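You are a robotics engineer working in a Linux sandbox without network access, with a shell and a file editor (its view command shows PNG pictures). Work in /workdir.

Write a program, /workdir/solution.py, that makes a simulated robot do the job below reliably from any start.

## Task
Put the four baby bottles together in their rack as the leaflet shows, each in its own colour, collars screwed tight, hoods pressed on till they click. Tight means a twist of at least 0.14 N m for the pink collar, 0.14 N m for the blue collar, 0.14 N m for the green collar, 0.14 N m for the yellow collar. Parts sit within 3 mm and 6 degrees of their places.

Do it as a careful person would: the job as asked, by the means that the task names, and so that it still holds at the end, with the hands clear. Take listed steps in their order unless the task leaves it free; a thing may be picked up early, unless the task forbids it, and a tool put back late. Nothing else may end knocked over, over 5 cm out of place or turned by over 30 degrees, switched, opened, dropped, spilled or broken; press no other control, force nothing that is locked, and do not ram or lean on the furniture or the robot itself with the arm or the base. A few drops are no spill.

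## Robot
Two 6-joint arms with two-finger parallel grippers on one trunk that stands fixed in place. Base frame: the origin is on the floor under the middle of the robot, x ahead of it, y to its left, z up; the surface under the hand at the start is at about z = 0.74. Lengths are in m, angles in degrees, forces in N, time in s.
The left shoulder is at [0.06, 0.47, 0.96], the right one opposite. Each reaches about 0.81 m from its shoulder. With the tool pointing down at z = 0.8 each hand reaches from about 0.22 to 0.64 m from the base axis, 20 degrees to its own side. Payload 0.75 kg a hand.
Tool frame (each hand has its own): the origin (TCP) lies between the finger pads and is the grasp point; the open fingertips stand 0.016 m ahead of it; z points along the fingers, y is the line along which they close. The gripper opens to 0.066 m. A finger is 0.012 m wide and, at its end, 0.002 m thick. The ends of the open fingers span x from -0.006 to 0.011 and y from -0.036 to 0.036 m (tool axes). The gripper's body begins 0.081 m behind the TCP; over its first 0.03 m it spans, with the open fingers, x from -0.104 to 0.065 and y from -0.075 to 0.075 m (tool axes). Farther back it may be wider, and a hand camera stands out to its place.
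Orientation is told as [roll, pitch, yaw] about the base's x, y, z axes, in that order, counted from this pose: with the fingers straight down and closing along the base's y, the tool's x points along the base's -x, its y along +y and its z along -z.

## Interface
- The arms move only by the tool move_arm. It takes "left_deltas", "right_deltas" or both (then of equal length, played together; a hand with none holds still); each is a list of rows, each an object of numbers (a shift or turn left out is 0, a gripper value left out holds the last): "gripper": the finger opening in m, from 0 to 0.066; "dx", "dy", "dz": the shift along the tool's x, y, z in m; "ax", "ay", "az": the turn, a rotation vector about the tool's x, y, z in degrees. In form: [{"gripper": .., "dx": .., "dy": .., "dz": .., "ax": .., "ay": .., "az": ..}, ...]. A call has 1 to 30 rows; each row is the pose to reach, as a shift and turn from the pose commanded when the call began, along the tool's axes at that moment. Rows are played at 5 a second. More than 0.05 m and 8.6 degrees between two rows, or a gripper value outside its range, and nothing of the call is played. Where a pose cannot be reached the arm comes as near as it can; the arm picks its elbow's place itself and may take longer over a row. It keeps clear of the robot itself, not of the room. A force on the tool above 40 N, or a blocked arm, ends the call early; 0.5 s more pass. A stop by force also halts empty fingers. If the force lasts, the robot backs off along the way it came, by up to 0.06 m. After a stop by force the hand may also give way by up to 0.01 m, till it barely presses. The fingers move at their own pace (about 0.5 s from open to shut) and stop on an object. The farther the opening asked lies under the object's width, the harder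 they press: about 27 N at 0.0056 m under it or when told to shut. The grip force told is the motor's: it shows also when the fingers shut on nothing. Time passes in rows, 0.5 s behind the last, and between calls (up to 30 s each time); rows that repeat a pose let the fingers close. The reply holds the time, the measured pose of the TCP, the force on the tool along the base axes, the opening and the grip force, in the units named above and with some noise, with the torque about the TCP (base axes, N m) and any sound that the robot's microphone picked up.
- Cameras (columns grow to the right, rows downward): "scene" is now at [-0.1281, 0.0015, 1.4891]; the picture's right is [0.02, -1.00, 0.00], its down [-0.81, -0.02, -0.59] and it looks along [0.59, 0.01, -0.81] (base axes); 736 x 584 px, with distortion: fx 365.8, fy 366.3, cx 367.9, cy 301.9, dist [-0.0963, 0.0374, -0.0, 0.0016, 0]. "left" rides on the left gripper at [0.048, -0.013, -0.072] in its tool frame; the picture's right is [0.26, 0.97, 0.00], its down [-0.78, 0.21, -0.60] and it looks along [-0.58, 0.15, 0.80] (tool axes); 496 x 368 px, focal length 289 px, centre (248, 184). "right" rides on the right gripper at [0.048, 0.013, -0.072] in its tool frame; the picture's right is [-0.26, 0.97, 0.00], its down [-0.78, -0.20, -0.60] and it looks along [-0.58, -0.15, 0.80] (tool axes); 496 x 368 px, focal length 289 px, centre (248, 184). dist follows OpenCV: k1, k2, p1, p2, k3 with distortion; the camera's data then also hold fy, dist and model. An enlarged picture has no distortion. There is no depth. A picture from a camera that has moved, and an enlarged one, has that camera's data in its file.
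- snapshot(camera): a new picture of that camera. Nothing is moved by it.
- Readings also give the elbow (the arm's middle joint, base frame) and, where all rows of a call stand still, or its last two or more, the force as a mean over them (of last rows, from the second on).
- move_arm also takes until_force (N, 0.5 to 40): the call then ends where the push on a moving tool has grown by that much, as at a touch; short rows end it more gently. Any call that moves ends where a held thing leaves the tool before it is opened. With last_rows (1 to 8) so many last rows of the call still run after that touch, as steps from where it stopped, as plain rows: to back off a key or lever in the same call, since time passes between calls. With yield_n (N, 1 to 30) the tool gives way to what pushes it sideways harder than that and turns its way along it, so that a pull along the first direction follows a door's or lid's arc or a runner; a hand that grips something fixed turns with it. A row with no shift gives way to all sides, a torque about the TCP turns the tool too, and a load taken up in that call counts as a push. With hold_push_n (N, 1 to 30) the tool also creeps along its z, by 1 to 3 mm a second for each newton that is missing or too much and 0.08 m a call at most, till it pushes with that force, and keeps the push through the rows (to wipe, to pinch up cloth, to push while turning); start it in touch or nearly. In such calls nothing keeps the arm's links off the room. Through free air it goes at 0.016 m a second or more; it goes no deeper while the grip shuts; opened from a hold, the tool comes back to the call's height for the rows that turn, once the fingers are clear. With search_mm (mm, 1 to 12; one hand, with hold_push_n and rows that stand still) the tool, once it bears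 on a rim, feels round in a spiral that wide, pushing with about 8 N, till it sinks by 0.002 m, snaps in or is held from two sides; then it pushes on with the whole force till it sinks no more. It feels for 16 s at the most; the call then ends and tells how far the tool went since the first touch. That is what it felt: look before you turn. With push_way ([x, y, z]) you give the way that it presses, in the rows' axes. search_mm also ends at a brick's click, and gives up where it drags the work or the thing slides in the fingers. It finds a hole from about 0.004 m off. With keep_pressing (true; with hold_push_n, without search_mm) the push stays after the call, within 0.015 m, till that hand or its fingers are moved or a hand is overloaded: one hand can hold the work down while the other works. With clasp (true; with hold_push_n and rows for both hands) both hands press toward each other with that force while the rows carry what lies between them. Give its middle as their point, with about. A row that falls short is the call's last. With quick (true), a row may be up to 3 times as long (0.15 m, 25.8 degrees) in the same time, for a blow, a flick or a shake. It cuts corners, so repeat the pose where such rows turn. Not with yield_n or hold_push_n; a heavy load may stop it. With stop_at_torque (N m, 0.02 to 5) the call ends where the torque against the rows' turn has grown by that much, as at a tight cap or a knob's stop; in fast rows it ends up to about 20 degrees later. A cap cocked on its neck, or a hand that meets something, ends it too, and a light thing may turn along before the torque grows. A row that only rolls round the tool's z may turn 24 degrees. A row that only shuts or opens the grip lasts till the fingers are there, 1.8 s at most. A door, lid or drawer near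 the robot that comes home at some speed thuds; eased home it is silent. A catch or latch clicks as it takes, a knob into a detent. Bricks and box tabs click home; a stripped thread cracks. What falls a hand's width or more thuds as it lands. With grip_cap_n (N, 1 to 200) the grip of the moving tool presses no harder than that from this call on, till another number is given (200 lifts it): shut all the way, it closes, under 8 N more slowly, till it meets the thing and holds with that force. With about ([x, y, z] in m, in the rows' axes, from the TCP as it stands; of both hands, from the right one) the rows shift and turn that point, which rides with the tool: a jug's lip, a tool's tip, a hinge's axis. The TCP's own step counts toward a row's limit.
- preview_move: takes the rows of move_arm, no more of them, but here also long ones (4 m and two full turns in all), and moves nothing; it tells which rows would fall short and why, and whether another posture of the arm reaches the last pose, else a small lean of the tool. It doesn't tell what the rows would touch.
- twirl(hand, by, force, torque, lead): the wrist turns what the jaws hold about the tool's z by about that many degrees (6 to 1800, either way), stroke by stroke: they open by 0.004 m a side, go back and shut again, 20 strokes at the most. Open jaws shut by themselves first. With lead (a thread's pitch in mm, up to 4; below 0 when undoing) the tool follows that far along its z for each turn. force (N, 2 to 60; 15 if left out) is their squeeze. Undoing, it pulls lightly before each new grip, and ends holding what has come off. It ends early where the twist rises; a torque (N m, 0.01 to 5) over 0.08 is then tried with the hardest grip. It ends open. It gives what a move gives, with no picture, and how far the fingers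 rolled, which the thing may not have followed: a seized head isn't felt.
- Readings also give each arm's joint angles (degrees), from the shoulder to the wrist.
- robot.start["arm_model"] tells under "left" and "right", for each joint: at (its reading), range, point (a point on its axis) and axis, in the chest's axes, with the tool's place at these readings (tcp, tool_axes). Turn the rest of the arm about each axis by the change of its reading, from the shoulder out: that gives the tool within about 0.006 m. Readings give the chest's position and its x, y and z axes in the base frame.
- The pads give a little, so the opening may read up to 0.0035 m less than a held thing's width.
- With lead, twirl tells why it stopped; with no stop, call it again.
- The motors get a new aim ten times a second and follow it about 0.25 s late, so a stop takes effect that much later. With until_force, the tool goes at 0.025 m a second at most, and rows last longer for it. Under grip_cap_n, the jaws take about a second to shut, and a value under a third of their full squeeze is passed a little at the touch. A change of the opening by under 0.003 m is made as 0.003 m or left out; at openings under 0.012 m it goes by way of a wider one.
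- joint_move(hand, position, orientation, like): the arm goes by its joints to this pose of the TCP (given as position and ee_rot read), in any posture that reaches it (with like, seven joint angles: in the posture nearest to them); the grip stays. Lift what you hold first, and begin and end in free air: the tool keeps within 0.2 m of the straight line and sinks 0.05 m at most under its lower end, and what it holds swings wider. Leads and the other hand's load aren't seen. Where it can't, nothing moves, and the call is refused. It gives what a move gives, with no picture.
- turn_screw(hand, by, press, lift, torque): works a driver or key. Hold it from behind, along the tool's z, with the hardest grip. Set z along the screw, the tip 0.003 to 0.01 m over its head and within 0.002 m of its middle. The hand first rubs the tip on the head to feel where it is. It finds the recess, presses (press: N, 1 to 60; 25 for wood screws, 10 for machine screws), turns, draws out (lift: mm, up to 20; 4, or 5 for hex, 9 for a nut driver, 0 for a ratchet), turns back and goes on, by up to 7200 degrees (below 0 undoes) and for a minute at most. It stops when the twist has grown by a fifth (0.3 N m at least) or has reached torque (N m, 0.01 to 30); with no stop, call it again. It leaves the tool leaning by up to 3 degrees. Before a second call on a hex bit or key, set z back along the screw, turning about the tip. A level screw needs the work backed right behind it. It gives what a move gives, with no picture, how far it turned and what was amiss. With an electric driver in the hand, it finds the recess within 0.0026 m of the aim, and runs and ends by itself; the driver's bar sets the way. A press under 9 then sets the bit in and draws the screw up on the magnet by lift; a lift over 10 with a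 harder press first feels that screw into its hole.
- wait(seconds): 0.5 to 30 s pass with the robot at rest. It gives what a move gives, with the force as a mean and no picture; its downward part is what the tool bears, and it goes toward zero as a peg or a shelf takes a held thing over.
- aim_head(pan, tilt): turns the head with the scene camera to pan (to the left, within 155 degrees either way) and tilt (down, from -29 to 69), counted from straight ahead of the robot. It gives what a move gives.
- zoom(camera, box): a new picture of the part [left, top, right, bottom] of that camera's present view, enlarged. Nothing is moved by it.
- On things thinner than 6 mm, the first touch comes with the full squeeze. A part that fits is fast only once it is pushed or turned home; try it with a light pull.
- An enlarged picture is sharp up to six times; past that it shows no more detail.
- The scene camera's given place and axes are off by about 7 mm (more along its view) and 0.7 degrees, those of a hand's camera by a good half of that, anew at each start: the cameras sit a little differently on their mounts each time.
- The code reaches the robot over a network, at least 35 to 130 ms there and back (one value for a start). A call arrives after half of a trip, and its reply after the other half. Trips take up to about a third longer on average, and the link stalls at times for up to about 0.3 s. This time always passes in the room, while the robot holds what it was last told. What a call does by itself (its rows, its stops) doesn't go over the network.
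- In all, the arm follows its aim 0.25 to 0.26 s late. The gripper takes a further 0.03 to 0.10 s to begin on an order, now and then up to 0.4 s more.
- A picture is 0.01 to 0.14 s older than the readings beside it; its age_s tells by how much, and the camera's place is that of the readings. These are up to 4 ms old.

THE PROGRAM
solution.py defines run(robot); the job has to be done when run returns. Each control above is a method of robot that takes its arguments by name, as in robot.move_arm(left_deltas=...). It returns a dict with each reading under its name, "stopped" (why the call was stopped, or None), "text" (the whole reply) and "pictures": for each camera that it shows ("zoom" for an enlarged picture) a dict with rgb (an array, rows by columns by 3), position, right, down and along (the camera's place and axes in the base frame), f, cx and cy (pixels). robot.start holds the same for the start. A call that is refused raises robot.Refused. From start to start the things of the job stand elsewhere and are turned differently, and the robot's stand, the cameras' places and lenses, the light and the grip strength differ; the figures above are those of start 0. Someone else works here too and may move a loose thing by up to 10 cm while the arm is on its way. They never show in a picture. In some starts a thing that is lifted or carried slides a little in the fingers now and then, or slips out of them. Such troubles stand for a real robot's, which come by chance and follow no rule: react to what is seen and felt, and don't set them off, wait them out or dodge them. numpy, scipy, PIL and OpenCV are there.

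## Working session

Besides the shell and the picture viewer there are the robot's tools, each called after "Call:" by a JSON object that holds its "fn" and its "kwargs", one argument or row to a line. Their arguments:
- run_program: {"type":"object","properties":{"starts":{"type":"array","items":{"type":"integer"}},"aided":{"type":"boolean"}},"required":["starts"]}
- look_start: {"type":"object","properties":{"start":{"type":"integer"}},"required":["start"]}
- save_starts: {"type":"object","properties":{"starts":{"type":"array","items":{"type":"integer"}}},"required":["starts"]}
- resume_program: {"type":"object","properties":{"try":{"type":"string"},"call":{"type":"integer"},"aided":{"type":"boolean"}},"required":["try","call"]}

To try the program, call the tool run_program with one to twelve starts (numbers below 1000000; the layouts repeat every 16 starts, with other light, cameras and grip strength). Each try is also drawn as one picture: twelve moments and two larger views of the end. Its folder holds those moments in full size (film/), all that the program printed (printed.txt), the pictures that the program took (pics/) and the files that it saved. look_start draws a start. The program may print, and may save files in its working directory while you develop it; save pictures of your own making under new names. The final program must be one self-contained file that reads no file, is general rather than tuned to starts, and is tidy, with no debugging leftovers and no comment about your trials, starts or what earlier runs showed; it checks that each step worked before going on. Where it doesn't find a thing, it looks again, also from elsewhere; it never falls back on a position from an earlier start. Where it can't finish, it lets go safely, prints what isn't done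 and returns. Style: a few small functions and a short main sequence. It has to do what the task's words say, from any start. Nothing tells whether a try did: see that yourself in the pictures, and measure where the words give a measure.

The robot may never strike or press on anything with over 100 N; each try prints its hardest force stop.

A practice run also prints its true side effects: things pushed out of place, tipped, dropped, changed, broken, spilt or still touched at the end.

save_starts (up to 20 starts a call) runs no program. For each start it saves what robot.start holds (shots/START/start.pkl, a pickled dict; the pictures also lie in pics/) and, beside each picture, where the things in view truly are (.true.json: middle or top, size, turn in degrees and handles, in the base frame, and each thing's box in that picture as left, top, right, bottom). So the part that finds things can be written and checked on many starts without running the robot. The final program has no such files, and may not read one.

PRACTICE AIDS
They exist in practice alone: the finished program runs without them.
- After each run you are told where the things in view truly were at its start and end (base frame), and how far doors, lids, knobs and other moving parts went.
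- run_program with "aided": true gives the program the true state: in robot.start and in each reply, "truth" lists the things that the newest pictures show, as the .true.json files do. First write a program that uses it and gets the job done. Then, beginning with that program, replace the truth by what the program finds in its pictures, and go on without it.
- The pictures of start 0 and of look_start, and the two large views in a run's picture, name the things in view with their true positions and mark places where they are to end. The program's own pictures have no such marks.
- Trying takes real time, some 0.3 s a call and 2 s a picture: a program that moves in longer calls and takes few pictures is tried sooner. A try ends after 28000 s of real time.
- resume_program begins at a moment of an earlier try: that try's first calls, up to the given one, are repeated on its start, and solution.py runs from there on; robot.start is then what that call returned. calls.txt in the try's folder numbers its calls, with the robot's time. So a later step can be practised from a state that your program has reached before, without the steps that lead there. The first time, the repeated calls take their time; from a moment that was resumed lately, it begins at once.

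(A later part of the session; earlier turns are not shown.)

```bash
cd /workdir && cat src/z_main* && cat src/i_work*
```

```text
# ---------------------------------------------------------------- the job

ORDER = ('ring', 'bottle', 'vent', 'teat', 'collar', 'hood')
FASTEN = dict(collar=screw, hood=press)
LOOKOUTS = ((0.2, 0.05), (0.08, 0.2), (0.2, 0.35), (0.08, 0.52))  # from the table's edge, and to an arm's side


def unfastened(bench, colour):
    top = bench.stacks[colour][-1]
    return top.kind in FASTEN and str(top) not in bench.done


def search(bench, kind, colours):
    """Looks for a missing part: on the stacks, and with the hands' cameras all over the table.
    Takes the find that shows best from all sides."""
    for colour in colours:
        part = seated(bench, kind, colour)
        arm = min(bench.rig.arms, key=lambda arm: norm(arm.shoulder - part.middle))
        bench.go(arm, arm.within_reach(arm.facing(part.pose.p + UP * (part.shape.height + 0.04), 10)))
        if check_seat(bench, arm, colour, part) or bench.askew:
            return
    views, finds, things = [], [], bench.things()
    for arm, (x, y) in itertools.product(bench.rig.arms, LOOKOUTS):
        bench.go(arm, arm.within_reach(arm.facing(np.array([bench.edge + x, np.sign(arm.shoulder[1]) * y, 1.0]), -10)), OPEN)
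        views.append(arm.look())
        finds += find_parts(views[-1:], {(kind, kind if kind in TINTS else c) for c in colours}, things, bench.span)
        note('search', arm.view, things + finds)
    if not finds:
        raise Trouble(f'no {kind} is to be seen')
    bench.loose.append(max(finds, key=lambda part: sum(max(seek(view, [part], 0.01, things)[1] - 0.4, 0) for view in views)
                           - sum(0.2 * (norm(part.middle - decoy.middle) < 0.01) for decoy in bench.decoys)))


def next_move(bench):
    """Does the next thing that the leaflet asks for. Gives False if there is nothing left."""
    arm, level = bench.carrier(), min(map(len, bench.stacks.values()))
    colours = [colour for colour in COLOURS if len(bench.stacks[colour]) == level]
    to_fasten = [colour for colour in COLOURS if unfastened(bench, colour)]
    if arm and (to_fasten or arm.held.kind not in ORDER[level:level + 1]):
        set_down(bench, arm)
    elif to_fasten:
        FASTEN[bench.stacks[to_fasten[0]][-1].kind](bench, to_fasten[0])
    elif level == len(ORDER):
        return False
    elif level != bench.surveyed:
        bench.survey()
    elif arm or bench.find(ORDER[level], colours):
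        arm = arm or take(bench, bench.find(ORDER[level], colours), colours)
        put(bench, arm if held_from_above(arm) else hand_over(bench, arm, colours), colours)
    else:
        search(bench, ORDER[level], colours)
    return True


def recover(bench, patience=1):
    """Frees the hands and looks anew. A part stays in the hand through this many troubles."""
    for arm in bench.rig.arms:
        if not arm.held and not arm.parked:
            let_go(arm, 0.02)
    arm = bench.carrier()
    if arm:
        arm.mishaps += 1
        if arm.mishaps > patience:
            set_down(bench, arm)
    bench.survey()


def persist(bench, work, troubles):
    """Repeats the work as long as it says there is more, through up to this many troubles."""
    in_a_row = 0
    while troubles and in_a_row < 10:
        try:
            if in_a_row and bench.stacks:
                recover(bench)
            if not work(bench):
                return True
            in_a_row = 0
        except (Trouble, bench.rig.robot.Refused) as trouble:
            print(f'Trouble: {trouble}.')
            troubles, in_a_row = troubles - 1, in_a_row + 1
    return False


def report(bench):
    for colour in COLOURS:
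        stack = bench.stacks.get(colour, [None])
        lacks = [f'{stack[-1].kind} not fastened'] if len(stack) > 1 and unfastened(bench, colour) else []
        lacks += [f'no {kind}' for kind in ORDER[len(stack):]]
        print(f'{colour}: ' + ('not done: ' + ', '.join(lacks) if lacks else 'done'))


def run(robot):
    bench = Bench(Rig(robot))
    if persist(bench, look_round, 3):
        persist(bench, draw_rack, 4)
        persist(bench, next_move, 36)
        persist(bench, lambda bench: recover(bench, 0), 3)
    report(bench)


# ---------------------------------------------------------------- drawing the rack within reach

WALL = Grip(0.007, 0.006, 20)


def rack_goal(bench):
    """A place near the table's edge, as near to the robot's middle as the trays leave room for."""
    rack, ys = bench.rack.p, np.array([part.middle[1] for part in bench.loose])
    right, left = ys[ys < rack[1]].max(initial=-1) + 0.15, ys[ys > rack[1]].min(initial=1) - 0.15
    return Pose([bench.edge + 0.085, np.clip(0, right, left) if right < left else (right + left) / 2, rack[2]])


def pinch_plan(bench, goal):
    """The arm, a ring's colour, and a pinch on that ring's wall by which the rack can be drawn to the goal."""
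    shift, options = goal @ bench.rack.inv(), []
    for arm, (colour, (ring,)), tilt in itertools.product(bench.rig.arms, bench.stacks.items(), range(0, 56, 5)):
        pinches = [Pose(ring.pose.p, bench.rack.R) @ spin @ tool_on(WALL.height, tilt).shifted([0, side * 0.029, 0])
                   for side in (-1, 1) for spin in SPINS[1::2]]  # at these angles the wall lies flat between the pads
        costs = pose_costs(arm, pinches, WALL.width, bench.things(ring))
        costs += pose_costs(arm, [shift @ grasp for grasp in pinches], WALL.width, bench.loose)
        options += [(cost + 0.15 * abs(tilt - 10), arm, colour, grasp) for cost, grasp in zip(costs, pinches) if cost < np.inf]
    for _, arm, colour, grasp in sorted(options, key=lambda option: option[0])[:100]:
        if arm.sweep(grasp, shift @ grasp) < 120:
            return arm, colour, bench.rack.inv() @ grasp
    raise Trouble('the rack is out of reach')


def draw_rack(bench):
    """Slides the empty rack to where both hands reach all of its rings."""
    for leeway in (0.012, 0.014, 0.018, 0.025):
        goal = rack_goal(bench)
        note('rack', None, None, bench.rack.p, heading(bench.rack.R[:, 0]), goal.p, bench.edge)
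        if norm(goal.p - bench.rack.p) + 0.001 * abs(heading(bench.rack.R[:, 0])) < leeway:
            return
        arm, colour, tool = pinch_plan(bench, goal)
        bench.go(arm, viewpoint(arm, (bench.rack @ tool).shifted(UP * 0.09), bench.stacks[colour][0]), OPEN)
        locate(bench, arm.look(), colour)
        rack, ring = bench.rack, bench.stacks[colour][0]
        arm.glide(arm.within_reach((rack @ tool).shifted(UP * 0.07)))
        if not take_hold(arm, ring, WALL, rack @ tool, UP * 0.022, bench.things(ring)):
            raise Trouble('the fingers do not get hold of the rack')
        arm.held = None
        arm.move(*[Pose(rack.p + share * (goal.p - rack.p) * [1, 1, 0], turn(turn_of(rack.R) * (1 - share))) @ tool
                   for share in np.linspace(0.1, 1, 10)], step=0.008)
        note('drawn', None, None, arm.side, round(180 - tool.lean), (arm.pose.p - (goal @ tool).p) * 1000, arm.force, arm.held_width, arm.width)
        let_go(arm, 0.04)
        bench.survey()


# ---------------------------------------------------------------- screwing and pressing

LEDGE = 0.0135  # the step of a collar above its foot: the fingertips bear on it, and later the hood
THREAD = 0.0055  # how far a collar goes down till it seats
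PITCH = 0.004
LOOSE = 0.047  # an opening with a little room round a collar's upper part
TIGHT, MARGIN = 0.14, 0.05  # N m
FRICTION = 0.05  # N m: the most that the wrist's own friction adds to a reading


def bearing(height, tilt):
    """The tool's pose in a part's axes in which its fingertips bear on a face at this height."""
    tool = tool_on(height, tilt)
    tip = tool.out(np.array([PAD[0] + min(tilt, 10) * 0.0004, 0, 0.016]))
    return tool.shifted(-tip * [1, 1, 0])


def stroke_plan(bench, colour):
    """The arm, the tool's pose on the collar, and the angles of the longest stroke round the bottle."""
    stack, options = bench.stacks[colour], []
    for arm, tilt in itertools.product(bench.rig.arms, range(0, 31, 5)):
        tool, middle = bearing(LEDGE, tilt), heading(stack[-1].pose.p - arm.shoulder)
        for half in range(120, 19, -10):
            angles = middle + np.arange(half, -half - 1, -5)
            poses = [Pose(stack[-1].pose.p, turn(UP * angle)) @ tool for angle in angles[::2]]
            if max(map(arm.stretch, poses)) < 0.588:
                cost = pose_costs(arm, poses, 0.04, bench.things(*stack), lift=0).max()
                if cost < 20 and all(arm.posture(pose) is not None for pose in (poses[0], poses[-1])):
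                    options.append((300 / half + 0.4 * tilt + 0.3 * cost, arm, tool, angles))
                    break
    if not options:
        raise Trouble(f'the {stack[-1]} is out of reach')
    return min(options, key=lambda option: option[0])[1:]


def find_ledge(arm, pose, ledge):
    """Closes the fingertips loosely round the collar's upper part, lets them down onto its step, and shuts them.
    Takes how far the step is thought to lie above the pose, and gives how far it does."""
    def height():
        return arm.pose.p[2] - pose.p[2]

    for _ in range(12):
        arm.settle(pose.shifted(UP * (ledge + 0.003)), 0.0018)
        arm.shut(5, LOOSE)
        note('ledge', arm.look(), Part('collar', None, Pose(pose.p - UP * 0.03)), round(ledge * 1000, 1), (arm.pose.p - pose.p) * 1000, arm.width, arm.force)
        if arm.width > LOOSE + 0.0025:  # they are below the step
            ledge = max(ledge, height() - 0.0005)
        else:
            arm.move(*[pose.shifted(UP * ledge)] * 2, push=6)
            note('landed', None, None, (arm.pose.p - pose.p) * 1000, arm.width, arm.force)
            if arm.push and height() < ledge + 0.003:
                arm.grip(0)
                note('slid', arm.look(), Part('collar', None, Pose(pose.p - UP * 0.03)), (arm.pose.p - pose.p) * 1000, arm.width, arm.force)
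                if 0.042 < arm.width < LOOSE:
                    return height()
                ledge = height() - 0.005 if arm.width < 0.042 else ledge
        arm.relax()
        arm.grip(OPEN)
    raise Trouble('the fingers do not find the collar\'s step')


def sure(twists):
    """The highest twist that these noisy readings vouch for."""
    *_, second, highest = sorted([0, 0, *twists])
    return max(second, highest - 0.05)


def stroke(arm, poses, push):
    """Turns the collar through the poses, pressing the bottle into its ring so that it does not turn along.
    Gives the number of poses passed and the twists read on the way."""
    arm.grip(0, grip_cap_n=200)
    twists, passed, level = [], 0, arm.pose.p[2]
    arm.move(poses[0], push=push)
    note('bearing', None, None, push, (arm.pose.p - poses[0].p) * 1000, arm.force, arm.push)
    while arm.push and passed < len(poses) - 1 and sure(twists) < TIGHT + MARGIN + FRICTION and arm.pose.p[2] < level + 0.004:
        run = poses[passed + 1:passed + 9]
        stopped = arm.move(*run, push=push, stop_at_torque=0.3)['stopped'] or ''
        note('turn', None, None, passed, push, (arm.pose.p - run[-1].p) * 1000, round(arm.twist, 2), np.array(arm.rig.last[arm.side + '_torque']) @ arm.chain(arm.q)[0].R, arm.force, arm.width, arm.push)
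        twists += [arm.twist] if arm.push else [0.3] if 'torque' in stopped else []
        passed += len(run) if arm.push else 0
    return passed, twists


def face(bench, arm, colour, pose):
    """Goes near the pose and looks at the stack's top part. Gives how far that lies from where it was thought to."""
    top = bench.stacks[colour][-1]
    bench.go(arm, viewpoint(arm, pose, top), OPEN)
    if locate(bench, arm.look(), colour) < 0.3:
        check_seat(bench, arm, colour, bench.stacks[colour].pop())
        raise Trouble(f'the {top} does not sit where it sat')
    return bench.stacks[colour][-1].pose.p - top.pose.p


def screw(bench, colour):
    """Screws a collar down, stroke by stroke, till it is tight. One that sits cocked counts as loose again."""
    arm, tool, angles = stroke_plan(bench, colour)
    hover = Pose(bench.stacks[colour][-1].pose.p + UP * 0.06, turn(UP * angles.mean())) @ tool
    arm.glide(arm.within_reach(hover.shifted(face(bench, arm, colour, hover))), grip=OPEN)
    *_, teat, collar = stack = bench.stacks[colour]
    start, end = teat.pose.p[2] + SEATS['collar'] - np.array([0, THREAD])
    note('strokes', None, collar, arm.side, round(180 - tool.lean), len(angles) * 5 - 5)
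    turned, passed = (start - collar.pose.p[2]) / PITCH * 360, len(angles) // 2
    ledge, push, idle, firm = 0.0005, 24, [], []
    for _ in range(int(1100 / np.ptp(angles)) + 5):
        heights = np.maximum(start - (turned + angles[0] - angles) * PITCH / 360, end)
        poses = [Pose([*collar.pose.p[:2], z], turn(UP * angle)) @ tool for z, angle in zip(heights, angles)]
        arm.move(*[pose.shifted(UP * 0.011) for pose in poses[passed:0:-4] + poses[:1]])
        ledge, running = find_ledge(arm, poses[0], np.clip(ledge, -0.001, 0.003)), heights[-1] > end
        if ledge > 0.0045:  # it has not gone down as far as it was turned
            let_go(arm, 0.009, OPEN)
            if heights[0] + ledge > start + 0.0045:
                bench.askew.append(stack.pop().at(Pose([*collar.pose.p[:2], start + 0.002])))
                raise Trouble(f'the {collar} sits cocked')
            turned, passed, ledge, firm = max(start - heights[0] - ledge + 0.0015, 0) / PITCH * 360, 0, 0.0015, []
            continue
        passed, twists = stroke(arm, poses, 12 if running else push)
        (idle if running else firm).extend(twists)
        if not running:
            push = np.clip(push + (-2 if 'force' in str(bench.rig.last['stopped']) else 1), 21, 27)
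        turned, above = turned + max(5 * passed, 40), (arm.pose @ tool.inv()).p[2] - end
        stack[-1] = collar.at(Pose([*collar.pose.p[:2], heights[passed]]))
        let_go(arm, 0.009, OPEN)
        twist = sure(firm) - np.clip(np.median(idle or FRICTION), 0.02, FRICTION)
        note('stroke', arm.look(), stack[-1], round(turned), round(above * 1000, 1), round(twist, 2))
        if twist > TIGHT + max(MARGIN - 0.003 * len(firm), 0.015) and turned > 530 and abs(above) < 0.0035:
            bench.done.add(str(collar))
            return
    raise Trouble(f'the {collar} does not get tight')


def press(bench, colour):
    """Presses a hood down with the fingertips till it clicks. One that stays high counts as loose again."""
    rig, stack, options = bench.rig, bench.stacks[colour], []
    hood = stack[-1]
    for arm, tilt in itertools.product(rig.arms, range(0, 41, 5)):
        poses = all_round(hood.pose, bearing(hood.shape.height, tilt))
        cost, pose = cheapest(arm, poses, pose_costs(arm, poses, 0.01, bench.things(*stack)))
        options.append((cost + 0.4 * tilt - 2 * (not arm.parked), arm, pose))
    _, arm, pose = min(options, key=lambda option: option[0])
    if pose is None:
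        raise Trouble(f'the {hood} is out of reach')
    pose = pose.shifted(face(bench, arm, colour, pose.shifted(UP * 0.03)))
    arm.glide(pose.shifted(UP * 0.01))
    arm.grip(0.016, grip_cap_n=200)
    arm.settle(pose.shifted(UP * 0.01), 0.0015, 3)
    arm.move(pose, step=0.005)
    for push in (6, 12, 18, 24, 29, 33):
        arm.move(pose, pose, push=push)
        note('press', None, None, arm.side, round(180 - pose.lean), push, (arm.pose.p - pose.p) * 1000, arm.force, rig.clicked, arm.push)
        if rig.clicked or not arm.push:
            break
    above = arm.pose.p[2] - pose.p[2]
    arm.move(pose, pose.shifted(UP * 0.03), step=0.01)
    if not rig.clicked:
        bench.askew += [bench.stacks[colour].pop().shifted(UP * above)] if above > 0.0035 else []
        raise Trouble(f'the {hood} does not click')
    rig.clicked = False
    bench.done.add(str(hood))
```

```bash
cd /workdir
cp solution.py solution_034.py; grep -n "note(\|DEBUG\|truth\|open(\|pickle" solution.py | head
```

```text
(no output)
```

Call:
{"fn": "run_program", "kwargs": {
  "starts": [240,241,242,243,244,245,250,251]
}}

```text
start 240: the program ran to its end; ended at 1352 s after 939 calls; force stops 0; side effects: none; picture: runs/034_start240/film.png
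truly, at the start (base frame, m): bottle rack middle [0.469, 0.14, 0.754], turned -74.0 degrees; pink feeding bottle middle [0.567, 0.327, 0.793], turned -119.0 degrees; vent tube middle [0.495, -0.335, 0.768], turned 104.0 degrees; teat middle [0.351, -0.168, 0.765], turned -90.0 degrees; blue feeding bottle middle [0.477, 0.453, 0.793], turned -73.0 degrees; vent tube middle [0.567, -0.084, 0.782], turned -90.0 degrees; teat middle [0.423, -0.085, 0.765], turned -90.0 degrees; green feeding bottle middle [0.565, 0.497, 0.793], turned -69.0 degrees; vent tube middle [0.619, -0.17, 0.768], turned -5.0 degrees; teat middle [0.424, -0.251, 0.765], turned -90.0 degrees; yellow feeding bottle middle [0.566, 0.412, 0.793], turned -44.0 degrees; vent tube middle [0.495, -0.167, 0.782], turned -90.0 degrees; teat middle [0.579, -0.336, 0.761], turned -127.0 degrees; pink collar middle [0.35, -0.267, 0.753], turned -36.0 degrees; pink hood middle [0.354, 0.495, 0.769], turned -179.0 degrees; blue collar middle [0.495, -0.084, 0.753], turned -90.0 degrees
truly, at the end (base frame, m): bottle rack middle [0.355, 0.068, 0.754], turned -91.0 degrees; pink feeding bottle middle [0.4, 0.112, 0.798], turned 131.0 degrees; blue feeding bottle middle [0.399, 0.022, 0.798], turned 163.0 degrees; green feeding bottle middle [0.31, 0.113, 0.798], turned 44.0 degrees; yellow feeding bottle middle [0.309, 0.023, 0.798], turned -163.0 degrees; pink collar middle [0.4, 0.112, 0.845], turned 88.0 degrees; pink hood middle [0.4, 0.112, 0.874], turned 137.0 degrees; blue collar middle [0.399, 0.022, 0.845], turned 33.0 degrees; blue hood middle [0.399, 0.022, 0.874], turned -135.0 degrees; green collar middle [0.31, 0.113, 0.845], turned -58.0 degrees; green hood middle [0.31, 0.113, 0.874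], turned -119.0 degrees; yellow collar middle [0.309, 0.023, 0.845], turned 32.0 degrees; yellow hood middle [0.309, 0.023, 0.874], turned -156.0 degrees; bottle tray middle [0.471, 0.41, 0.745], turned -89.0 degrees
pink: done
blue: done
green: done
yellow: done

start 241: the program ran to its end; ended at 1399 s after 1014 calls; force stops 0; side effects: none; picture: runs/034_start241/film.png
truly, at the start (base frame, m): bottle rack middle [0.549, -0.005, 0.754], turned -88.0 degrees; pink feeding bottle middle [0.613, 0.166, 0.793], turned -121.0 degrees; vent tube middle [0.544, -0.376, 0.772], turned 6.0 degrees; teat middle [0.407, -0.323, 0.765], turned -90.0 degrees; blue feeding bottle middle [0.646, 0.417, 0.789], turned -76.0 degrees; vent tube middle [0.692, -0.234, 0.752], turned -142.0 degrees; teat middle [0.479, -0.24, 0.765], turned -90.0 degrees; green feeding bottle middle [0.577, 0.411, 0.789], turned 6.0 degrees; vent tube middle [0.623, -0.323, 0.782], turned -90.0 degrees; teat middle [0.492, -0.473, 0.761], turned 49.0 degrees; yellow feeding bottle middle [0.621, 0.259, 0.793], turned 14.0 degrees; vent tube middle [0.684, -0.299, 0.768], turned -103.0 degrees; teat middle [0.633, -0.478, 0.761], turned 3.0 degrees; pink collar middle [0.407, -0.406, 0.753], turned -90.0 degrees; pink hood middle [0.474, 0.415, 0.765], turned -12.0 degrees; blue collar middle [0.551, -0.24, 0.753], turned -90.0 degrees
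truly, at the end (base frame, m): bottle rack middle [0.407, 0.002, 0.754], turned -89.0 degrees; pink feeding bottle middle [0.451, 0.048, 0.798], turned 47.0 degrees; blue feeding bottle middle [0.453, -0.042, 0.798], turned -147.0 degrees; green feeding bottle middle [0.361, 0.046, 0.798], turned -163.0 degrees; yellow feeding bottle middle [0.363, -0.044, 0.798], turned -109.0 degrees; pink collar middle [0.451, 0.048, 0.845], turned 20.0 degrees; pink hood middle [0.451, 0.048, 0.874], turned -42.0 degrees; blue collar middle [0.453, -0.042, 0.845], turned 83.0 degrees; blue hood middle [0.453, -0.042, 0.874], turned -106.0 degrees; green collar middle [0.361, 0.046, 0.845], turned 21.0 degrees; green hood middle [0.361, 0.046, 0.874], turned -91.0 degrees; yellow collar middle [0.363, -0.044, 0.845], turned 76.0 degrees; yellow hood middle [0.363, -0.044, 0.874], turned -121.0 degrees; teat tray middle [0.514, -0.323, 0.765], turned -90.0 degrees
pink: done
blue: done
green: done
yellow: done

start 242: the program ran to its end; ended at 1375 s after 977 calls; force stops 0; side effects: none; picture: runs/034_start242/film.png
truly, at the start (base frame, m): bottle rack middle [0.441, -0.019, 0.754], turned -97.0 degrees; pink feeding bottle middle [0.56, 0.172, 0.793], turned -120.0 degrees; vent tube middle [0.482, -0.497, 0.768], turned 47.0 degrees; teat middle [0.348, -0.319, 0.765], turned 71.0 degrees; blue feeding bottle middle [0.449, 0.353, 0.793], turned -69.0 degrees; vent tube middle [0.577, -0.235, 0.782], turned -90.0 degrees; teat middle [0.433, -0.235, 0.765], turned -90.0 degrees; green feeding bottle middle [0.56, 0.342, 0.793], turned -70.0 degrees; vent tube middle [0.624, -0.305, 0.768], turned -113.0 degrees; teat middle [0.43, -0.415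, 0.765], turned 0.0 degrees; yellow feeding bottle middle [0.56, 0.257, 0.793], turned -45.0 degrees; vent tube middle [0.505, -0.318, 0.782], turned -90.0 degrees; teat middle [0.504, -0.401, 0.765], turned -90.0 degrees; pink collar middle [0.36, -0.4, 0.753], turned -90.0 degrees; pink hood middle [0.359, 0.332, 0.769], turned 26.0 degrees; blue collar middle [0.505, -0.235, 0.753], turned -90.0 degrees
truly, at the end (base frame, m): bottle rack middle [0.355, 0.0, 0.754], turned -94.0 degrees; pink feeding bottle middle [0.403, 0.041, 0.798], turned 139.0 degrees; blue feeding bottle middle [0.396, -0.049, 0.798], turned 69.0 degrees; green feeding bottle middle [0.313, 0.048, 0.798], turned 43.0 degrees; yellow feeding bottle middle [0.307, -0.042, 0.798], turned -172.0 degrees; pink collar middle [0.403, 0.041, 0.845], turned 107.0 degrees; pink hood middle [0.403, 0.041, 0.874], turned 25.0 degrees; blue collar middle [0.396, -0.049, 0.845], turned -83.0 degrees; blue hood middle [0.396, -0.049, 0.874], turned -121.0 degrees; green collar middle [0.313, 0.048, 0.845], turned -58.0 degrees; green hood middle [0.313, 0.048, 0.874], turned -90.0 degrees; yellow collar middle [0.307, -0.042, 0.845], turned 76.0 degrees; yellow hood middle [0.307, -0.042, 0.874], turned -119.0 degrees; teat tray middle [0.475, -0.312, 0.765], turned -91.0 degrees; bottle tray middle [0.465, 0.257, 0.745], turned -90.0 degrees
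Trouble: the blue ring is no longer there.
pink: done
blue: done
green: done
yellow: done

start 243: the program ran to its end; ended at 1421 s after 954 calls; force stops 0; side effects: none; picture: runs/034_start243/film.png
truly, at the start (base frame, m): bottle rack middle [0.479, 0.006, 0.754], turned -84.0 degrees; pink feeding bottle middle [0.564, 0.169, 0.793], turned -120.0 degrees; vent tube middle [0.506, -0.402, 0.772], turned -162.0 degrees; teat middle [0.357, -0.323, 0.765], turned -90.0 degrees; blue feeding bottle middle [0.479, 0.355, 0.793], turned -123.0 degrees; vent tube middle [0.573, -0.24, 0.782], turned -90.0 degrees; teat middle [0.429, -0.24, 0.765], turned -90.0 degrees; green feeding bottle middle [0.565, 0.339, 0.793], turned -70.0 degrees; vent tube middle [0.626, -0.302, 0.768], turned -76.0 degrees; teat middle [0.363, -0.481, 0.761], turned -107.0 degrees; yellow feeding bottle middle [0.564, 0.254, 0.793], turned -45.0 degrees; vent tube middle [0.501, -0.323, 0.782], turned -90.0 degrees; teat middle [0.485, -0.485, 0.761], turned 135.0 degrees; pink collar middle [0.413, -0.395, 0.753], turned -11.0 degrees; pink hood middle [0.375, 0.34, 0.769], turned -90.0 degrees; blue collar middle [0.501, -0.24, 0.753], turned -90.0 degrees
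truly, at the end (base frame, m): bottle rack middle [0.351, -0.006, 0.754], turned -91.0 degrees; pink feeding bottle middle [0.397, 0.038, 0.798], turned -70.0 degrees; blue feeding bottle middle [0.395, -0.052, 0.798], turned 16.0 degrees; green feeding bottle middle [0.307, 0.04, 0.798], turned 46.0 degrees; yellow feeding bottle middle [0.306, -0.05, 0.798], turned 75.0 degrees; pink collar middle [0.397, 0.038, 0.845], turned -15.0 degrees; pink hood middle [0.397, 0.038, 0.874], turned -120.0 degrees; blue collar middle [0.395, -0.052, 0.845], turned -88.0 degrees; blue hood middle [0.395, -0.052, 0.874], turned -118.0 degrees; green collar middle [0.307, 0.04, 0.845], turned -59.0 degrees; green hood middle [0.307, 0.04, 0.874], turned -91.0 degrees; yellow collar middle [0.306, -0.05, 0.845], turned -90.0 degrees; yellow hood middle [0.306, -0.05, 0.874], turned 66.0 degrees; teat tray middle [0.466, -0.322, 0.765], turned -90.0 degrees; bottle tray middle [0.469, 0.255, 0.745], turned -90.0 degrees
pink: done
blue: done
green: done
yellow: done

start 244: the program ran to its end; ended at 1460 s after 979 calls; force stops 0; side effects: none; picture: runs/034_start244/film.png
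truly, at the start (base frame, m): bottle rack middle [0.441, 0.097, 0.754], turned -87.0 degrees; pink feeding bottle middle [0.56, 0.272, 0.793], turned -120.0 degrees; vent tube middle [0.544, -0.352, 0.755], turned 173.0 degrees; teat middle [0.357, -0.223, 0.765], turned -90.0 degrees; blue feeding bottle middle [0.464, 0.396, 0.793], turned -75.0 degrees; vent tube middle [0.573, -0.14, 0.782], turned -90.0 degrees; teat middle [0.429, -0.14, 0.765], turned -90.0 degrees; green feeding bottle middle [0.56, 0.442, 0.793], turned -70.0 degrees; vent tube middle [0.591, -0.254, 0.772], turned 150.0 degrees; teat middle [0.44, -0.382, 0.761], turned 55.0 degrees; yellow feeding bottle middle [0.56, 0.357, 0.793], turned -45.0 degrees; vent tube middle [0.501, -0.223, 0.782], turned -90.0 degrees; teat middle [0.501, -0.306, 0.765], turned -90.0 degrees; pink collar middle [0.348, -0.324, 0.753], turned 171.0 degrees; pink hood middle [0.37, 0.442, 0.769], turned -90.0 degrees; blue collar middle [0.501, -0.14, 0.753], turned -90.0 degrees
truly, at the end (base frame, m): bottle rack middle [0.357, 0.012, 0.754], turned -90.0 degrees; pink feeding bottle middle [0.401, 0.058, 0.798], turned 20.0 degrees; blue feeding bottle middle [0.402, -0.033, 0.798], turned 55.0 degrees; green feeding bottle middle [0.311, 0.056, 0.798], turned 171.0 degrees; yellow feeding bottle middle [0.312, -0.033, 0.798], turned 72.0 degrees; pink collar middle [0.401, 0.058, 0.845], turned -124.0 degrees; pink hood middle [0.401, 0.058, 0.874], turned -135.0 degrees; blue collar middle [0.402, -0.033, 0.845], turned -94.0 degrees; blue hood middle [0.402, -0.033, 0.874], turned -120.0 degrees; green collar middle [0.311, 0.056, 0.845], turned 4.0 degrees; green hood middle [0.311, 0.056,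 0.874], turned -119.0 degrees; yellow collar middle [0.312, -0.033, 0.845], turned -57.0 degrees; yellow hood middle [0.312, -0.033, 0.874], turned -150.0 degrees; bottle tray middle [0.465, 0.357, 0.745], turned -90.0 degrees
pink: done
blue: done
green: done
yellow: done

start 245: the program ran to its end; ended at 1588 s after 1089 calls; force stops 0; side effects: none; picture: runs/034_start245/film.png
truly, at the start (base frame, m): bottle rack middle [0.563, 0.028, 0.754], turned -91.0 degrees; pink feeding bottle middle [0.66, 0.222, 0.793], turned -120.0 degrees; vent tube middle [0.668, -0.352, 0.782], turned -93.0 degrees; teat middle [0.448, -0.242, 0.765], turned -50.0 degrees; blue feeding bottle middle [0.549, 0.349, 0.793], turned 170.0 degrees; vent tube middle [0.709, -0.224, 0.757], turned 132.0 degrees; teat middle [0.533, -0.179, 0.765], turned -93.0 degrees; green feeding bottle middle [0.686, 0.394, 0.793], turned 92.0 degrees; vent tube middle [0.71, -0.283, 0.756], turned -91.0 degrees; teat middle [0.524, -0.344, 0.765], turned -93.0 degrees; yellow feeding bottle middle [0.66, 0.307, 0.793], turned -45.0 degrees; vent tube middle [0.62, -0.3, 0.756], turned -91.0 degrees; teat middle [0.653, -0.432, 0.761], turned -48.0 degrees; pink collar middle [0.452, -0.34, 0.753], turned -93.0 degrees; pink hood middle [0.473, 0.406, 0.769], turned -104.0 degrees; blue collar middle [0.605, -0.183, 0.753], turned -93.0 degrees
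truly, at the end (base frame, m): bottle rack middle [0.452, 0.003, 0.754], turned -90.0 degrees; pink feeding bottle middle [0.496, 0.048, 0.798], turned 111.0 degrees; blue feeding bottle middle [0.496, -0.042, 0.798], turned 120.0 degrees; green feeding bottle middle [0.407, 0.048, 0.798], turned -22.0 degrees; yellow feeding bottle middle [0.407, -0.042, 0.798], turned 84.0 degrees; pink collar middle [0.496, 0.048, 0.845], turned 64.0 degrees; pink hood middle [0.496, 0.048, 0.874], turned -134.0 degrees; blue collar middle [0.496, -0.042, 0.845], turned 51.0 degrees; blue hood middle [0.496, -0.042, 0.874], turned -135.0 degrees; green collar middle [0.407, 0.048, 0.845], turned 57.0 degrees; green hood middle [0.407, 0.048, 0.874], turned -89.0 degrees; yellow collar middle [0.407, -0.042, 0.845], turned -92.0 degrees; yellow hood middle [0.407, -0.042, 0.874], turned -135.0 degrees
pink: done
blue: done
green: done
yellow: done

start 250: the program ran to its end; ended at 1388 s after 1038 calls; force stops 1, the hardest at 40 N; side effects: none; picture: runs/034_start250/film.png
truly, at the start (base frame, m): bottle rack middle [0.482, -0.039, 0.754], turned 79.0 degrees; pink feeding bottle middle [0.61, 0.122, 0.793], turned -120.0 degrees; vent tube middle [0.634, -0.52, 0.768], turned -153.0 degrees; teat middle [0.407, -0.373, 0.765], turned -90.0 degrees; blue feeding bottle middle [0.515, 0.292, 0.793], turned -95.0 degrees; vent tube middle [0.623, -0.29, 0.782], turned -90.0 degrees; teat middle [0.479, -0.29, 0.765], turned -90.0 degrees; green feeding bottle middle [0.61, 0.292, 0.793], turned -70.0 degrees; vent tube middle [0.623, -0.373, 0.782], turned -90.0 degrees; teat middle [0.412, -0.576, 0.761], turned -13.0 degrees; yellow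 feeding bottle middle [0.58, 0.203, 0.793], turned 17.0 degrees; vent tube middle [0.551, -0.373, 0.782], turned -90.0 degrees; teat middle [0.551, -0.456, 0.765], turned -90.0 degrees; pink collar middle [0.407, -0.456, 0.753], turned -90.0 degrees; pink hood middle [0.412, 0.307, 0.769], turned 107.0 degrees; blue collar middle [0.551, -0.29, 0.753], turned -90.0 degrees
truly, at the end (base frame, m): bottle rack middle [0.408, -0.033, 0.754], turned 89.0 degrees; pink feeding bottle middle [0.361, -0.078, 0.798], turned 110.0 degrees; blue feeding bottle middle [0.363, 0.012, 0.798], turned -165.0 degrees; green feeding bottle middle [0.452, -0.079, 0.798], turned 64.0 degrees; yellow feeding bottle middle [0.453, 0.012, 0.798], turned -61.0 degrees; pink collar middle [0.361, -0.078, 0.845], turned 67.0 degrees; pink hood middle [0.361, -0.078, 0.874], turned 91.0 degrees; blue collar middle [0.363, 0.012, 0.845], turned 70.0 degrees; blue hood middle [0.363, 0.012, 0.874], turned -90.0 degrees; green collar middle [0.452, -0.079, 0.845], turned -74.0 degrees; green hood middle [0.452, -0.079, 0.874], turned -122.0 degrees; yellow collar middle [0.453, 0.012, 0.845], turned 66.0 degrees; yellow hood middle [0.453, 0.012, 0.874], turned -39.0 degrees; teat tray middle [0.516, -0.373, 0.765], turned -90.0 degrees
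pink: done
blue: done
green: done
yellow: done

start 251: the program ran to its end; ended at 1594 s after 1121 calls; force stops 0; side effects: none; picture: runs/034_start251/film.png
truly, at the start (base frame, m): bottle rack middle [0.583, 0.099, 0.754], turned -72.0 degrees; pink feeding bottle middle [0.66, 0.272, 0.793], turned -120.0 degrees; vent tube middle [0.651, -0.37, 0.768], turned 111.0 degrees; teat middle [0.459, -0.22, 0.765], turned -91.0 degrees; blue feeding bottle middle [0.565, 0.407, 0.793], turned 29.0 degrees; vent tube middle [0.676, -0.14, 0.782], turned -91.0 degrees; teat middle [0.532, -0.138, 0.765], turned -91.0 degrees; green feeding bottle middle [0.66, 0.442, 0.793], turned -70.0 degrees; vent tube middle [0.675, -0.223, 0.782], turned -91.0 degrees; teat middle [0.539, -0.328, 0.765], turned 121.0 degrees; yellow feeding bottle middle [0.66, 0.357, 0.793], turned -45.0 degrees; vent tube middle [0.613, -0.26, 0.756], turned -7.0 degrees; teat middle [0.546, -0.406, 0.761], turned 114.0 degrees; pink collar middle [0.458, -0.303, 0.753], turned -91.0 degrees; pink hood middle [0.458, 0.458, 0.769], turned 82.0 degrees; blue collar middle [0.604, -0.139, 0.753], turned -91.0 degrees
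truly, at the end (base frame, m): bottle rack middle [0.455, 0.014, 0.754], turned -88.0 degrees; pink feeding bottle middle [0.498, 0.06, 0.798], turned 32.0 degrees; blue feeding bottle middle [0.502, -0.029, 0.798], turned -131.0 degrees; green feeding bottle middle [0.407, 0.058, 0.798], turned 180.0 degrees; yellow feeding bottle middle [0.411, -0.032, 0.798], turned -21.0 degrees; pink collar middle [0.498, 0.06, 0.845], turned -73.0 degrees; pink hood middle [0.498, 0.06, 0.874], turned 36.0 degrees; blue collar middle [0.502, -0.029, 0.845], turned -40.0 degrees; blue hood middle [0.502, -0.029, 0.874], turned -135.0 degrees; green collar middle [0.407, 0.058, 0.845], turned 58.0 degrees; green hood middle [0.407, 0.058, 0.874], turned -60.0 degrees; yellow collar middle [0.411, -0.032, 0.845], turned 158.0 degrees; yellow hood middle [0.411, -0.032, 0.874], turned -112.0 degrees; bottle tray middle [0.565, 0.358, 0.745], turned -90.0 degrees
pink: done
blue: done
green: done
yellow: done
```

View /workdir/runs/034_start251/film.png

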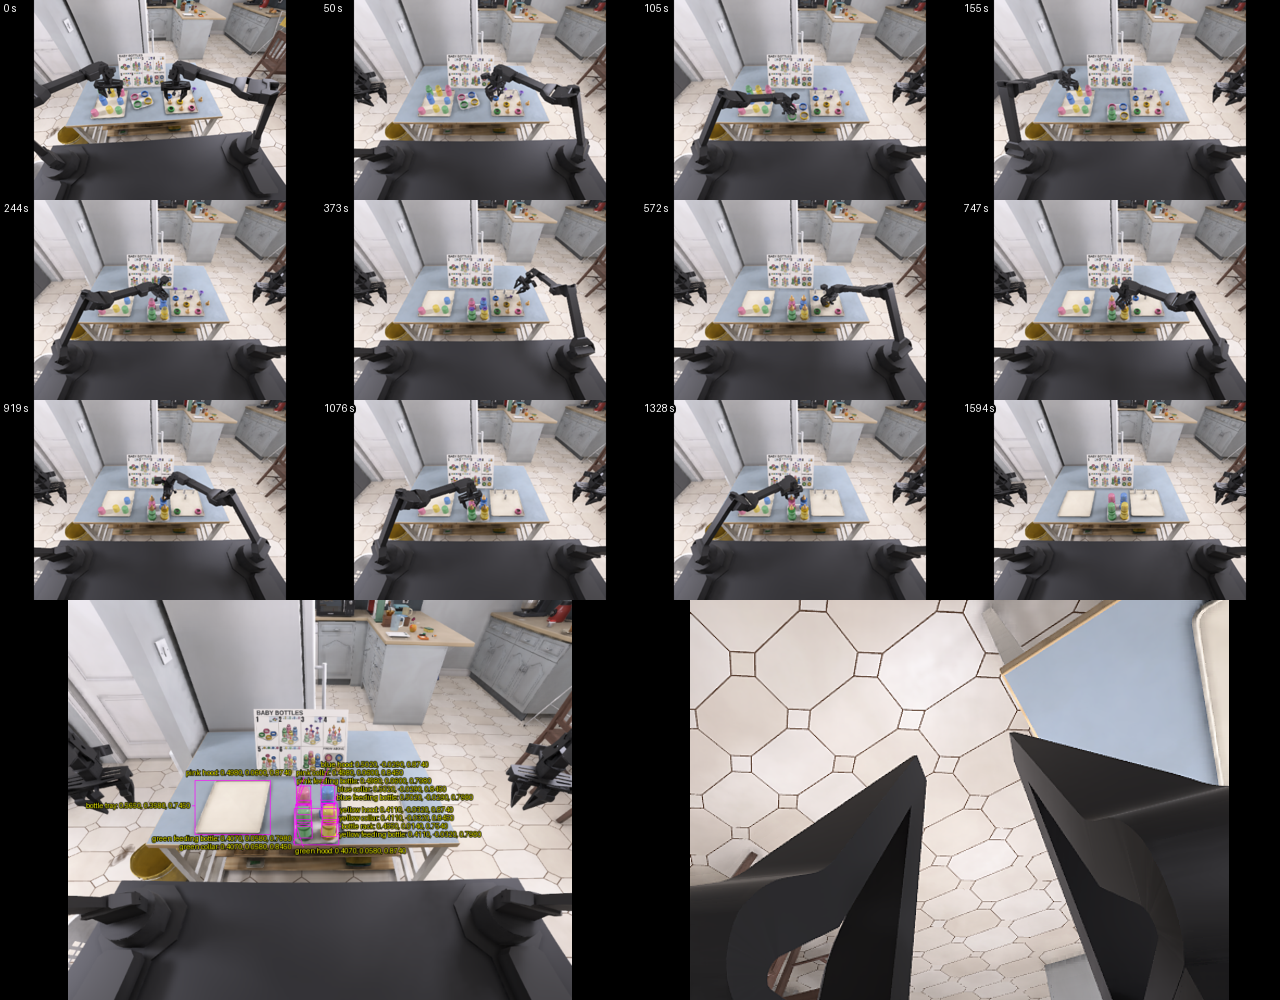

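```bash
cd /workdir
ls runs/034_start251 runs/034_start251/film; grep -c "snap" runs/034_start*/calls.txt; head -c 1500 runs/034_start251/calls.txt
```

```text
runs/034_start251:
calls.txt
film
film.png
pics
printed.txt
solution.py

runs/034_start251/film:
00_0s.png
01_50s.png
02_105s.png
03_155s.png
04_244s.png
05_373s.png
06_572s.png
07_747s.png
08_919s.png
09_1076s.png
10_1328s.png
11_1594s.png
runs/034_start240/calls.txt:139
runs/034_start241/calls.txt:146
runs/034_start242/calls.txt:143
runs/034_start243/calls.txt:139
runs/034_start244/calls.txt:141
runs/034_start245/calls.txt:144
runs/034_start250/calls.txt:139
runs/034_start251/calls.txt:139
1 1.2 s aim_head
2 1.3 s snapshot
3 4.2 s move_arm
4 7.6 s move_arm
5 7.7 s zoom
6 7.8 s zoom
7 7.9 s zoom
8 8.3 s zoom
9 8.4 s zoom
10 8.6 s zoom
11 8.7 s zoom
12 8.8 s zoom
13 9.0 s zoom
14 16.6 s move_arm
15 16.7 s snapshot
16 18.6 s move_arm
17 18.7 s snapshot
18 22.3 s move_arm
19 22.4 s snapshot
20 28.2 s move_arm
21 28.4 s snapshot
22 30.9 s move_arm
23 31.0 s snapshot
24 34.9 s move_arm
25 35.0 s snapshot
26 38.8 s move_arm
27 38.9 s snapshot
28 42.8 s move_arm
29 42.9 s snapshot
30 46.3 s move_arm
31 49.9 s move_arm
32 50.0 s snapshot
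33 52.9 s move_arm
34 53.0 s snapshot
35 57.4 s move_arm
36 57.5 s snapshot
37 63.1 s move_arm
38 63.2 s snapshot
39 65.9 s move_arm
40 66.0 s snapshot
41 69.6 s move_arm
42 69.7 s snapshot
43 73.6 s move_arm
44 73.7 s snapshot
45 77.8 s move_arm
46 77.9 s snapshot
47 82.0 s move_arm
48 82.1 s zoom
49 82.2 s zoom
50 82.3 s zoom
51 82.7 s zoom
52 82.8 s zoom
53 82.9 s zoom
54 83.1 s zoom
55 83.2 s zoom
56 83.3 s zoom
57 91.0 s move_arm
58 91.0 s snapshot
59 92.4 s move_arm
60 93.6 s move_arm
61 94.6 s move_arm
62 94.7 s snapshot
63 95.6 s move_arm
64 96.4 s move_arm
65 97.4 s move_arm
66 98.6 s move_arm
67 99.4 s move_arm
68 100.8 s move_arm
69 105.4 s move_arm
70 106.2 s move_arm
71 107.2 s move_arm
72 108.6 s move_arm
73 109.6 s move_arm
74 113.5 s move_arm
75 113.5 s zoom
76 113.7 s zoom
77 113.8 s zoom
78 113.9 s zoom
79 114.1 s zoom
80 114.2 s zoom
81 121.0 s move_arm
82 121.1 s snapshot
83 122.4 s move_arm
84 123.7 s move_arm
85 12
```

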